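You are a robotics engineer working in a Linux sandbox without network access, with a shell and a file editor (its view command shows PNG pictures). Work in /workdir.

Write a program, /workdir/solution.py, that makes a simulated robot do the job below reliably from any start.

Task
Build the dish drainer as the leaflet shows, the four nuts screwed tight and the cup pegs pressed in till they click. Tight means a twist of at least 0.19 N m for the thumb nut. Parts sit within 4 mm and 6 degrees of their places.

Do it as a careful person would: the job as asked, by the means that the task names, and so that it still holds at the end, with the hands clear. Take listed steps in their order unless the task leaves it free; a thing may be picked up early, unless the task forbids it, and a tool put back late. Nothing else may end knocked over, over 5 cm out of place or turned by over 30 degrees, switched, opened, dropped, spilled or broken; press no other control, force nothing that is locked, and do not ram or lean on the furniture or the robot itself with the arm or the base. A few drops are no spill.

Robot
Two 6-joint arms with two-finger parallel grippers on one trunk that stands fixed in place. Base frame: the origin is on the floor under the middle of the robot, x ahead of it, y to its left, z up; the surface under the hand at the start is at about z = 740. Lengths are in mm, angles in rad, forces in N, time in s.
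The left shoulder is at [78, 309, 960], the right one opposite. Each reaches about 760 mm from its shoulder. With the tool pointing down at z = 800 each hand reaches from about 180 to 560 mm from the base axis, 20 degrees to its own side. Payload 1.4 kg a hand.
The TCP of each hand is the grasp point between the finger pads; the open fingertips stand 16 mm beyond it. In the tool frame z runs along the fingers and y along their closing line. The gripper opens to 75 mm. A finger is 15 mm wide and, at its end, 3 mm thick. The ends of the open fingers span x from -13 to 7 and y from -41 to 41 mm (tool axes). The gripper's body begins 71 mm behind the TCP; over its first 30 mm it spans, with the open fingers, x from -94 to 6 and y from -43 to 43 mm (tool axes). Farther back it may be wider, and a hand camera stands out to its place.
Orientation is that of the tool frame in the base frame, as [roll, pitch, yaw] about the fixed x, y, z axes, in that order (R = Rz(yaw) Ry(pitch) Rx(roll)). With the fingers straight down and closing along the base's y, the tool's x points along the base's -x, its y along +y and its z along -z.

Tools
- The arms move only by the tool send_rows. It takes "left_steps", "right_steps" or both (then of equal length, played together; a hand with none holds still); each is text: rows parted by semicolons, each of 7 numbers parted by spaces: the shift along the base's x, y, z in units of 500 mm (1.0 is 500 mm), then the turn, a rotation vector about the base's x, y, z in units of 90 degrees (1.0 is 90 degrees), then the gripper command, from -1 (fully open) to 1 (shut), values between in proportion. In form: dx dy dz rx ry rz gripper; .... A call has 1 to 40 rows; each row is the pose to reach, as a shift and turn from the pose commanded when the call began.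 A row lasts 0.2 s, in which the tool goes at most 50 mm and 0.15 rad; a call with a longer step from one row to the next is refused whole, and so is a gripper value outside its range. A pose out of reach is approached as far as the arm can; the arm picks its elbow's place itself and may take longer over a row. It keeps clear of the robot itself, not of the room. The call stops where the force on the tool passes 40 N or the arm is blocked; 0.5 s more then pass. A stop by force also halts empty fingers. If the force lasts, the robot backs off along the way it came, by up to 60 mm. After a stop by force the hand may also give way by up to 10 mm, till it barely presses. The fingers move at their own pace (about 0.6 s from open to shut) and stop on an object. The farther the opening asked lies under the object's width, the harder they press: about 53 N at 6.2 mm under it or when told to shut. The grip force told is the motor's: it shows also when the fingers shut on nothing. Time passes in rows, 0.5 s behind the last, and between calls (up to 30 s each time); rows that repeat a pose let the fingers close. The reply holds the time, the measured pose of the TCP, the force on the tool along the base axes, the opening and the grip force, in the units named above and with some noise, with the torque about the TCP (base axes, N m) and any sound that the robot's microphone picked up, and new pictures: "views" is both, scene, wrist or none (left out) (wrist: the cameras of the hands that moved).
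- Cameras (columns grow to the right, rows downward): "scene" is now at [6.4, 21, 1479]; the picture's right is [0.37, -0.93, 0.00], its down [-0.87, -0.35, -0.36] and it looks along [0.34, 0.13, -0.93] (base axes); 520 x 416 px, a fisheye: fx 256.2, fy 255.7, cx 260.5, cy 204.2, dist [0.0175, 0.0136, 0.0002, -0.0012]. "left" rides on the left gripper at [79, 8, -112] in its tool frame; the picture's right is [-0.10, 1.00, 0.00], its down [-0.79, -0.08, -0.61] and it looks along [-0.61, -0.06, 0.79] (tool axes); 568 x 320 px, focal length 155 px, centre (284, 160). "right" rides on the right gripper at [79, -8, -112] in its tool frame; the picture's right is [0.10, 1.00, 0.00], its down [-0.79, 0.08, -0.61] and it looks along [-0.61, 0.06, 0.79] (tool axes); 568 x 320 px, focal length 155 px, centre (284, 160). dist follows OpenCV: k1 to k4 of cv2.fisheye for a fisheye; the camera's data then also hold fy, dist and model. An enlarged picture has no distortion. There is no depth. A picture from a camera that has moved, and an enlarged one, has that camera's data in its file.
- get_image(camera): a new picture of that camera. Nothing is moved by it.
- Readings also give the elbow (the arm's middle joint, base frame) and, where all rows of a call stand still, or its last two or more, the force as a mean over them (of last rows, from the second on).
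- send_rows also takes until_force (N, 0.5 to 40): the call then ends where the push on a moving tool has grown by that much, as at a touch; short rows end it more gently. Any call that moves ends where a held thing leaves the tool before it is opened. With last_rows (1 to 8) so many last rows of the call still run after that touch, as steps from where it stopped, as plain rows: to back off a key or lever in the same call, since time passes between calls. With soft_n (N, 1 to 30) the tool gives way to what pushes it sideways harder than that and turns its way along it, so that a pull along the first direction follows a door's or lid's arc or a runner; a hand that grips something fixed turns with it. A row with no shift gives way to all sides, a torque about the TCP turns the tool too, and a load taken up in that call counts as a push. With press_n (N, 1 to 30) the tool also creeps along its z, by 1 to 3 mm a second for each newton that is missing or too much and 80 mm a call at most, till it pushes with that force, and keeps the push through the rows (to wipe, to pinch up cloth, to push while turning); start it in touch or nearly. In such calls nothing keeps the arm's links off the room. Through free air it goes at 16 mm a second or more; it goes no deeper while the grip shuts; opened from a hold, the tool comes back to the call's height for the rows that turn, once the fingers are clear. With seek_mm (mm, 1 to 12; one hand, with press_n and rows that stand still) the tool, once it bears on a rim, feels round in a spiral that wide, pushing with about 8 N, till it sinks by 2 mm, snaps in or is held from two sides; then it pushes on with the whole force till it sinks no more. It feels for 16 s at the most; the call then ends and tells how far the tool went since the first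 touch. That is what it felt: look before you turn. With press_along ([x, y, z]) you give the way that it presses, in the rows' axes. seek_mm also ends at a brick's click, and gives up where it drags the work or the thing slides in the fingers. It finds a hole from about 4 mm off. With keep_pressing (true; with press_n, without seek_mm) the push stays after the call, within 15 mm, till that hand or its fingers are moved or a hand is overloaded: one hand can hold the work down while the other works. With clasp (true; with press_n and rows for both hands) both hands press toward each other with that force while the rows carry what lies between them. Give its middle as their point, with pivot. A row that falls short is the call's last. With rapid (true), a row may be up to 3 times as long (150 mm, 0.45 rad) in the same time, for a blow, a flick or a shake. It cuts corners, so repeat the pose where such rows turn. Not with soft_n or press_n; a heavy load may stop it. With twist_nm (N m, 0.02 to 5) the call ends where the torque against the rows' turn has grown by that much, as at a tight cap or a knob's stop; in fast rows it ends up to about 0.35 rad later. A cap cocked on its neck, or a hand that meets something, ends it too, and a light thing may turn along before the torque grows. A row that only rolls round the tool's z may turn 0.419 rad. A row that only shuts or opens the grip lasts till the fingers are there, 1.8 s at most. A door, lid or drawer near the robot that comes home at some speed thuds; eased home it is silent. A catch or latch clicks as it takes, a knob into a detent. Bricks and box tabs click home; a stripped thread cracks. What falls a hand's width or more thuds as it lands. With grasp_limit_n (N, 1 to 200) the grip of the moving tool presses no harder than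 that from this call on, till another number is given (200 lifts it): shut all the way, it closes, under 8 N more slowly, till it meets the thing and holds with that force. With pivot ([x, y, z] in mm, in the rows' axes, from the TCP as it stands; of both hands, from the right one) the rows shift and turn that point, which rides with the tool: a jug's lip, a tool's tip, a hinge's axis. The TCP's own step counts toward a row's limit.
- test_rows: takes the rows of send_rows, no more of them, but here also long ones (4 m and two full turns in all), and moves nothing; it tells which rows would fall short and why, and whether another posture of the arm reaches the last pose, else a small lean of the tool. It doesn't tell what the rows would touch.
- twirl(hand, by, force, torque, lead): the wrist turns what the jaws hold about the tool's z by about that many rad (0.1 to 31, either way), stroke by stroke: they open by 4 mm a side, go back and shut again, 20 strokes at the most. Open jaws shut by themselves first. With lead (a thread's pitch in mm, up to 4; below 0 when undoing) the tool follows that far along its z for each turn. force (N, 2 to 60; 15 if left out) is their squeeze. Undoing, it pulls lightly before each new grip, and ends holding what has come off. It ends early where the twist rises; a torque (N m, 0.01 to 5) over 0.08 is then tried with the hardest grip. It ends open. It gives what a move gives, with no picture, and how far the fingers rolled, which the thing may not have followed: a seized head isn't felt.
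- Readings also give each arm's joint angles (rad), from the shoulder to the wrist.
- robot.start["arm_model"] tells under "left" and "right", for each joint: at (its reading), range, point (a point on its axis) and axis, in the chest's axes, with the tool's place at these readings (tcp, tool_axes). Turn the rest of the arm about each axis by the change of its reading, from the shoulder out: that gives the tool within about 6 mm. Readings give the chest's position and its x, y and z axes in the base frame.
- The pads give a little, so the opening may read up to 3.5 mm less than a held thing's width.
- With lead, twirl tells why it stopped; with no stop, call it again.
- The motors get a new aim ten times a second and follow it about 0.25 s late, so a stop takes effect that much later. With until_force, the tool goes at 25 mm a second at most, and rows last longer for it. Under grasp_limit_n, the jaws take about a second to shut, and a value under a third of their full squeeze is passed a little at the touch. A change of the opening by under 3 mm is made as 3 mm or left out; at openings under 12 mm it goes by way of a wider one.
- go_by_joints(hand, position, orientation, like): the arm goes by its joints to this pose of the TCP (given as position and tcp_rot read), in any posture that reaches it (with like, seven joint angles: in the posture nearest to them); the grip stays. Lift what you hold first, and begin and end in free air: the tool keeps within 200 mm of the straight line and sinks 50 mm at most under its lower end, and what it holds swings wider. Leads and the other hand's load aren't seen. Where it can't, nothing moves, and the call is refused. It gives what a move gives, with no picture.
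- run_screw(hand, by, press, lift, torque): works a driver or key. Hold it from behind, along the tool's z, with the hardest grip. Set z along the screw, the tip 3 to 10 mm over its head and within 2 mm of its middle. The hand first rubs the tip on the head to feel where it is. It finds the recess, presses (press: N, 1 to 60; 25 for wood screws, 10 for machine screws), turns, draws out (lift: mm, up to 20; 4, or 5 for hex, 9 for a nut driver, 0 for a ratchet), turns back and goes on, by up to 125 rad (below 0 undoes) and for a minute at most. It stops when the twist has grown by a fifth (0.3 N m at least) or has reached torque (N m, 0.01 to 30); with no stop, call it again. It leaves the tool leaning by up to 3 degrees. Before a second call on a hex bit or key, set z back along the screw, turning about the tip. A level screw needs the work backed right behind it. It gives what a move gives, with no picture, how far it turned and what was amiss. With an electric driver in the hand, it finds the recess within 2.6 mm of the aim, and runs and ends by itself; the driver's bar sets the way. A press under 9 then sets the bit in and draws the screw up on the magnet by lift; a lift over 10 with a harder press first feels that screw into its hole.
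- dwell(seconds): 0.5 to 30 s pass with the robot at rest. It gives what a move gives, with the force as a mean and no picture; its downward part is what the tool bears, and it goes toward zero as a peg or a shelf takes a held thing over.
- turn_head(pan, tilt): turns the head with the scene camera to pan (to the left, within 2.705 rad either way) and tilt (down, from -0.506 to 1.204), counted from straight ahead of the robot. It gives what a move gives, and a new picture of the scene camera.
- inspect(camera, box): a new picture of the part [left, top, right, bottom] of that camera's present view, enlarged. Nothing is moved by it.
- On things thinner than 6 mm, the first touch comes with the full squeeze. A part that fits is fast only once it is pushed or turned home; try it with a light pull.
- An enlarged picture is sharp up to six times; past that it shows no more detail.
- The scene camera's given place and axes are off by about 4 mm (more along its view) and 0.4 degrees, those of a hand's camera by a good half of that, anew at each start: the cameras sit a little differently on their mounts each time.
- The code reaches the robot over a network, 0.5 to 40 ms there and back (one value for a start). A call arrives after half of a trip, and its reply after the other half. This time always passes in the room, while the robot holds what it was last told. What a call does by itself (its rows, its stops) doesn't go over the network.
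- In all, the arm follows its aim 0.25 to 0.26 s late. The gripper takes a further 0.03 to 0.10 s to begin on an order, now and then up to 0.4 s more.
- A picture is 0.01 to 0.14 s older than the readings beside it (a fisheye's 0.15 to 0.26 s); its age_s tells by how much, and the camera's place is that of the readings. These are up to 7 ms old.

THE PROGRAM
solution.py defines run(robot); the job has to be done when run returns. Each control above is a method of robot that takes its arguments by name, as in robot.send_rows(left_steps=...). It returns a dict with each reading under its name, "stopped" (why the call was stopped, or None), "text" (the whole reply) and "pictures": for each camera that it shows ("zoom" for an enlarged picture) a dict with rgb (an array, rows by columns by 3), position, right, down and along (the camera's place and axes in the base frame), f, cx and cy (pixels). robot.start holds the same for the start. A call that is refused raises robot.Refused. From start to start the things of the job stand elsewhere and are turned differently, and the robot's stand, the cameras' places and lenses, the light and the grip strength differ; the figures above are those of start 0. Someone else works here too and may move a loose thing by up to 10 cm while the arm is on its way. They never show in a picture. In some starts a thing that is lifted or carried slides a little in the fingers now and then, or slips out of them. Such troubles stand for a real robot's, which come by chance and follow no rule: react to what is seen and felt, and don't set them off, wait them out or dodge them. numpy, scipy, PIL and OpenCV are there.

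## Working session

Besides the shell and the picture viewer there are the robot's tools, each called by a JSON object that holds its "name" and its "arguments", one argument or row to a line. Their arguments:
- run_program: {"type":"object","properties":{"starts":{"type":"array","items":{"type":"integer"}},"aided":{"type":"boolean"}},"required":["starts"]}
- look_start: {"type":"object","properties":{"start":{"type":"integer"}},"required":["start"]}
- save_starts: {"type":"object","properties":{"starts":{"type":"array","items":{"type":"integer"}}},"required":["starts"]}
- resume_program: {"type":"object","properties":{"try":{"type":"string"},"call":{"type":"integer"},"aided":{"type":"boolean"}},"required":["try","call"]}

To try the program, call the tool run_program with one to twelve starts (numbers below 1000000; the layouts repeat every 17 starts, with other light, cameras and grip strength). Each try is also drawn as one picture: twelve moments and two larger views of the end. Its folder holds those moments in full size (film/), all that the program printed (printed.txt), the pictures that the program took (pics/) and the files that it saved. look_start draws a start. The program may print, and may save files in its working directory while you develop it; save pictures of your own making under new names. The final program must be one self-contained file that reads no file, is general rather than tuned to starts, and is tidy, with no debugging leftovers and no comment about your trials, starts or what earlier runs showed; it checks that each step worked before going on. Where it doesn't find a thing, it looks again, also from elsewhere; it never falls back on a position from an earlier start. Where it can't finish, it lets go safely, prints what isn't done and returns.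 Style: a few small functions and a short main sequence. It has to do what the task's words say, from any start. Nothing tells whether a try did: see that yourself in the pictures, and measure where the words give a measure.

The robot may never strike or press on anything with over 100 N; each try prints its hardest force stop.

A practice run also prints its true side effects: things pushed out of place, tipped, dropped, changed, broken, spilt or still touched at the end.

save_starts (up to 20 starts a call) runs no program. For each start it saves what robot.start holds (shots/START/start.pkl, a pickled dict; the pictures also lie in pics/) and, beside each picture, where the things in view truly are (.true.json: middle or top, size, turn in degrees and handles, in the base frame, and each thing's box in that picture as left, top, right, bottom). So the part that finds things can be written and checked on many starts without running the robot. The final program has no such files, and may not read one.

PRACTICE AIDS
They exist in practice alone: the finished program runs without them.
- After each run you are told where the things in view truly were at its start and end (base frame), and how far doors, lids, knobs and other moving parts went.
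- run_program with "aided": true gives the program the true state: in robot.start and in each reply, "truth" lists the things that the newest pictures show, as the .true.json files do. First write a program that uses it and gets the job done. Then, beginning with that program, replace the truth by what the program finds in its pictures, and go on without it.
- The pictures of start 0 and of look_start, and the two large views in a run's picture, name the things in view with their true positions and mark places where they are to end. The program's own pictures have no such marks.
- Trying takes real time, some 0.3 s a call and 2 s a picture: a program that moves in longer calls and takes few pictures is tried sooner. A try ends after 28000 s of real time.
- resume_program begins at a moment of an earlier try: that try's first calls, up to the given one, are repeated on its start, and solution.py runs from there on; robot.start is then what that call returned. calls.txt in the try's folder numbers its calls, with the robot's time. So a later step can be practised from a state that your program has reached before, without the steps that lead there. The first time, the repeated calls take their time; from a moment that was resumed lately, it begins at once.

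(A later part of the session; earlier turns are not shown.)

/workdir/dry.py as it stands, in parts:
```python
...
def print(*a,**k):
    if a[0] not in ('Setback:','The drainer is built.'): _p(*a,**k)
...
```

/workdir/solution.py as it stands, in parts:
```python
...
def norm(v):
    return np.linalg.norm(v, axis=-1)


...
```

```bash
cd /workdir && cat > m74.py <<'E'
import numpy as np
# base(x,y,turn) ; rails ; tall ; low ; pot ; divider ; nuts ; peg   (x, y, turn) from the listed true end positions
D={
262:[(382,-36,-92),[(380,-36,-92),(460,-40,-92)],[(424,47,-92),(422,11,-93),(421,-22,87)],[(419,-56,-93),(418,-90,-93),(417,-124,-93)],(312,-133),(312,-134,-93),[(375,-161),(455,-164),(465,86),(385,89)],(321,77)],
263:[(358,90,-96),[(356,90,-96),(435,82,-95)],[(397,103,-95),(401,137,-95),(404,171,84)],[(388,1,-95),(394,69,-96),(391,35,-95)],(283,-4),(284,-4,-95),[(448,207),(368,214),(344,-34),(423,-42)],(290,76)],
264:[(346,40,-93),[(424,35,-93),(344,40,-93)],[(385,54,-93),(387,89,-93),(389,123,87)],[(379,-47,-93),(383,20,-93),(381,-14,-93)],(276,-57),(276,-58,87),[(431,161),(338,-85),(351,165),(418,-89)],(279,23)],
265:[(390,-11,-88),[(388,-11,92),(468,-8,-87)],[(428,7,-87),(426,43,-87),(424,76,-87)],[(431,-61,-88),(430,-29,92),(432,-97,-88)],(329,-113),(329,-113,-88),[(383,114),(473,-133),(463,117),(394,-136)],(323,31)],
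266:[(357,-17,-93),[(355,-17,-93),(435,-21,-93)],[(396,-2,87),(398,32,87),(399,67,87)],[(391,-106,-93),(394,-36,-92),(392,-72,-93)],(286,-114),(286,-114,88),[(429,-146),(361,108),(441,104),(349,-142)],(290,-34)],
267:[(358,-37,-93),[(436,-41,-93),(357,-36,-93)],[(399,11,-93),(397,-23,-94),(401,46,87)],[(395,-57,-94),(393,-90,-93),(392,-123,-93)],(286,-133),(287,-134,87),[(349,-161),(443,84),(364,88),(429,-166)],(295,12)],
268:[(408,53,-89),[(406,52,-89),(486,54,-89)],[(445,138,-89),(446,69,-89),(445,104,-89)],[(448,-32,-89),(447,2,-89),(446,36,-88)],(343,-48),(343,-49,-89),[(484,179),(488,-71),(404,177),(408,-73)],(340,162)],
269:[(442,-25,-89),[(440,-25,-89),(520,-24,-89)],[(480,-9,-89),(479,26,-89),(479,62,-89)],[(480,-41,91),(481,-109,-89),(480,-75,91)],(376,-126),(376,-127,91),[(521,-149),(438,100),(441,-150),(518,101)],(375,20)],
270:[(428,40,-176),[(428,42,4),(433,-38,4)],[(447,3,4),(482,6,4),(513,7,4)],[(344,-4,4),(411,2,4),(378,-1,4)],(324,99),(325,100,4),[(553,50),(303,34),(558,-30),(308,-46)],(534,113)],
271:[(356,-14,-89),[(353,-14,91),(434,-12,91)],[(392,71,91),(394,3,-89),(392,38,92)],[(394,-64,-89),(395,-99,-89),(393,-30,-89)],(292,-115),(292,-115,91),[(436,-137),(351,111),(431,113),(356,-139)],(287,95)],
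272:[(395,-72,-96),[(393,-72,-96),(473,-80,84)],[(435,-57,84),(438,-25,-96),(442,9,84)],[(431,-91,-96),(428,-125,-96),(424,-161,-96)],(320,-164),(321,-164,84),[(381,-196),(406,53),(485,45),(460,-204)],(327,-85)],
273:[(363,-67,-92),[(361,-68,-92),(441,-70,-92)],[(402,-52,-92),(403,-16,-92),(404,16,88)],[(399,-120,-92),(398,-155,-93),(401,-86,-92)],(294,-165),(295,-166,-92),[(445,55),(437,-195),(357,-192),(365,58)],(296,-85)]}
H=[-85,-51,-17,17,51,85]
G=[[(0,78),(0,-2)],[(x,38) for x in H[:3]],[(x,38) for x in H[3:]],[(100,-66)],[(100,-66)],[(x,y) for x in(-125,125) for y in(78,-2)],[(-110,-66),(-45,-66),(20,-66)]]
for s,(b,*parts) in D.items():
    a=np.radians(b[2]);R=np.array([[np.cos(a),np.sin(a)],[-np.sin(a),np.cos(a)]]);out=[];ang=0
    for ps,g in zip(parts,G):
        ps=ps if isinstance(ps,list) else [ps]
        d=[np.linalg.norm(R@(np.array(p[:2])-b[:2])-np.array(g),axis=1) for p in ps]
        assert len({int(x.argmin()) for x in d})==len(ps)
        out.append(round(max(x.min() for x in d),1))
        ang=max([ang]+[abs((p[2]-b[2]+90)%180-90) for p in ps if len(p)>2])
    print(s,'rail/tall/low/pot/div/nut/peg mm',[float(x) for x in out],'deg',ang)
E
python m74.py; grep -n "not where it was" -B12 -A3 solution.py; cmp solution.py final_074.py && echo unchanged
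```

```text
262 rail/tall/low/pot/div/nut/peg mm [1.3, 2.7, 1.7, 0.8, 0.7, 0.7, 1.4] deg 1
263 rail/tall/low/pot/div/nut/peg mm [0.6, 0.8, 1.2, 1.8, 2.5, 1.2, 1.0] deg 1
264 rail/tall/low/pot/div/nut/peg mm [0.9, 1.0, 1.1, 1.3, 2.0, 0.7, 0.5] deg 0
265 rail/tall/low/pot/div/nut/peg mm [0.3, 1.7, 2.7, 1.5, 1.5, 1.6, 0.9] deg 1
266 rail/tall/low/pot/div/nut/peg mm [0.1, 1.2, 2.2, 0.6, 0.6, 0.7, 0.5] deg 1
267 rail/tall/low/pot/div/nut/peg mm [1.3, 1.0, 1.0, 0.9, 0.6, 1.5, 0.8] deg 1
268 rail/tall/low/pot/div/nut/peg mm [1.0, 1.7, 0.9, 0.8, 1.1, 1.0, 0.2] deg 1
269 rail/tall/low/pot/div/nut/peg mm [0.4, 1.7, 0.9, 1.8, 2.0, 1.2, 1.2] deg 0
270 rail/tall/low/pot/div/nut/peg mm [0.5, 2.6, 2.9, 0.4, 1.8, 0.9, 1.0] deg 0
271 rail/tall/low/pot/div/nut/peg mm [1.0, 1.2, 1.3, 0.3, 0.3, 1.0, 1.1] deg 1
272 rail/tall/low/pot/div/nut/peg mm [0.5, 2.1, 1.9, 1.2, 2.2, 1.1, 0.3] deg 0
273 rail/tall/low/pot/div/nut/peg mm [1.1, 1.4, 1.7, 0.6, 2.0, 0.5, 0.5] deg 1
1597-    if own and "hoop" in part.kind:
1598-        best_nudge(view, [part], part, lattice(0, 0, 0, 0, (0.08, 17), 0), world.scene(), spacing=3)
1599-    if part.kind == "divider" and part is root:
1600-        trials = [nudged(part.local, step) for step in lattice((2, 3), (2, 3), 0, 0, 0, (0.7, 11))]
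1601-        part.local = max(trials, key=lambda pose: support(view, part, pose, world.scene()))
1602-    share = look(world, hand, view, own + [root] + others, [sliding(root, 4, 0.05)] + slack, [around((own + [root])[0])])
1603-    if part.kind == "nut" and part is root and not part.fallen and share[part] < 0.6 and on_edge(world, hand, view, part, share[part]):
1604-        raise Trouble("a nut stands on its edge")
1605-    usual = min([seen for place, seen in world.doubts if norm(place - root.place) < 14], default=1)
1606-    if (root.kind == "rail" and share[root] < usual - 0.1) or max(share[b] for b in [root] + others) < 0.4:
1607-        world.doubts.append((root.place, share[root]))
1608-        world.lost |= {root} - {world.base}
1609:        raise Trouble(f"the {root.kind} is not where it was")
1610-    world.unseen[part] = world.unseen[part] + 1 if own and share[part] < 0.4 else 0
1611-    if world.unseen[part]:
1612-        part.local = before
unchanged
```

View /workdir/runs/074_start266/film.png

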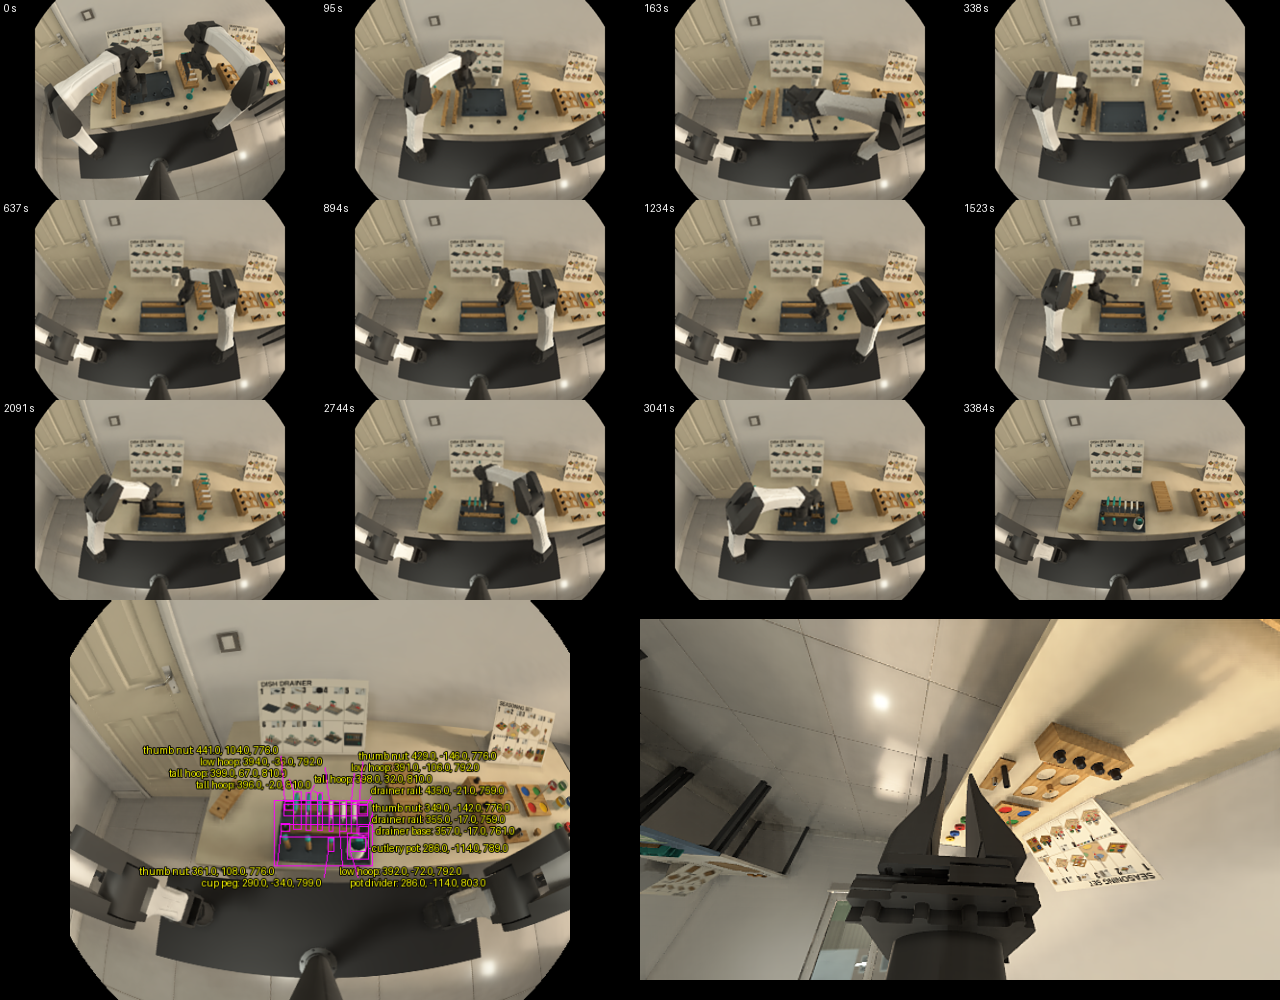

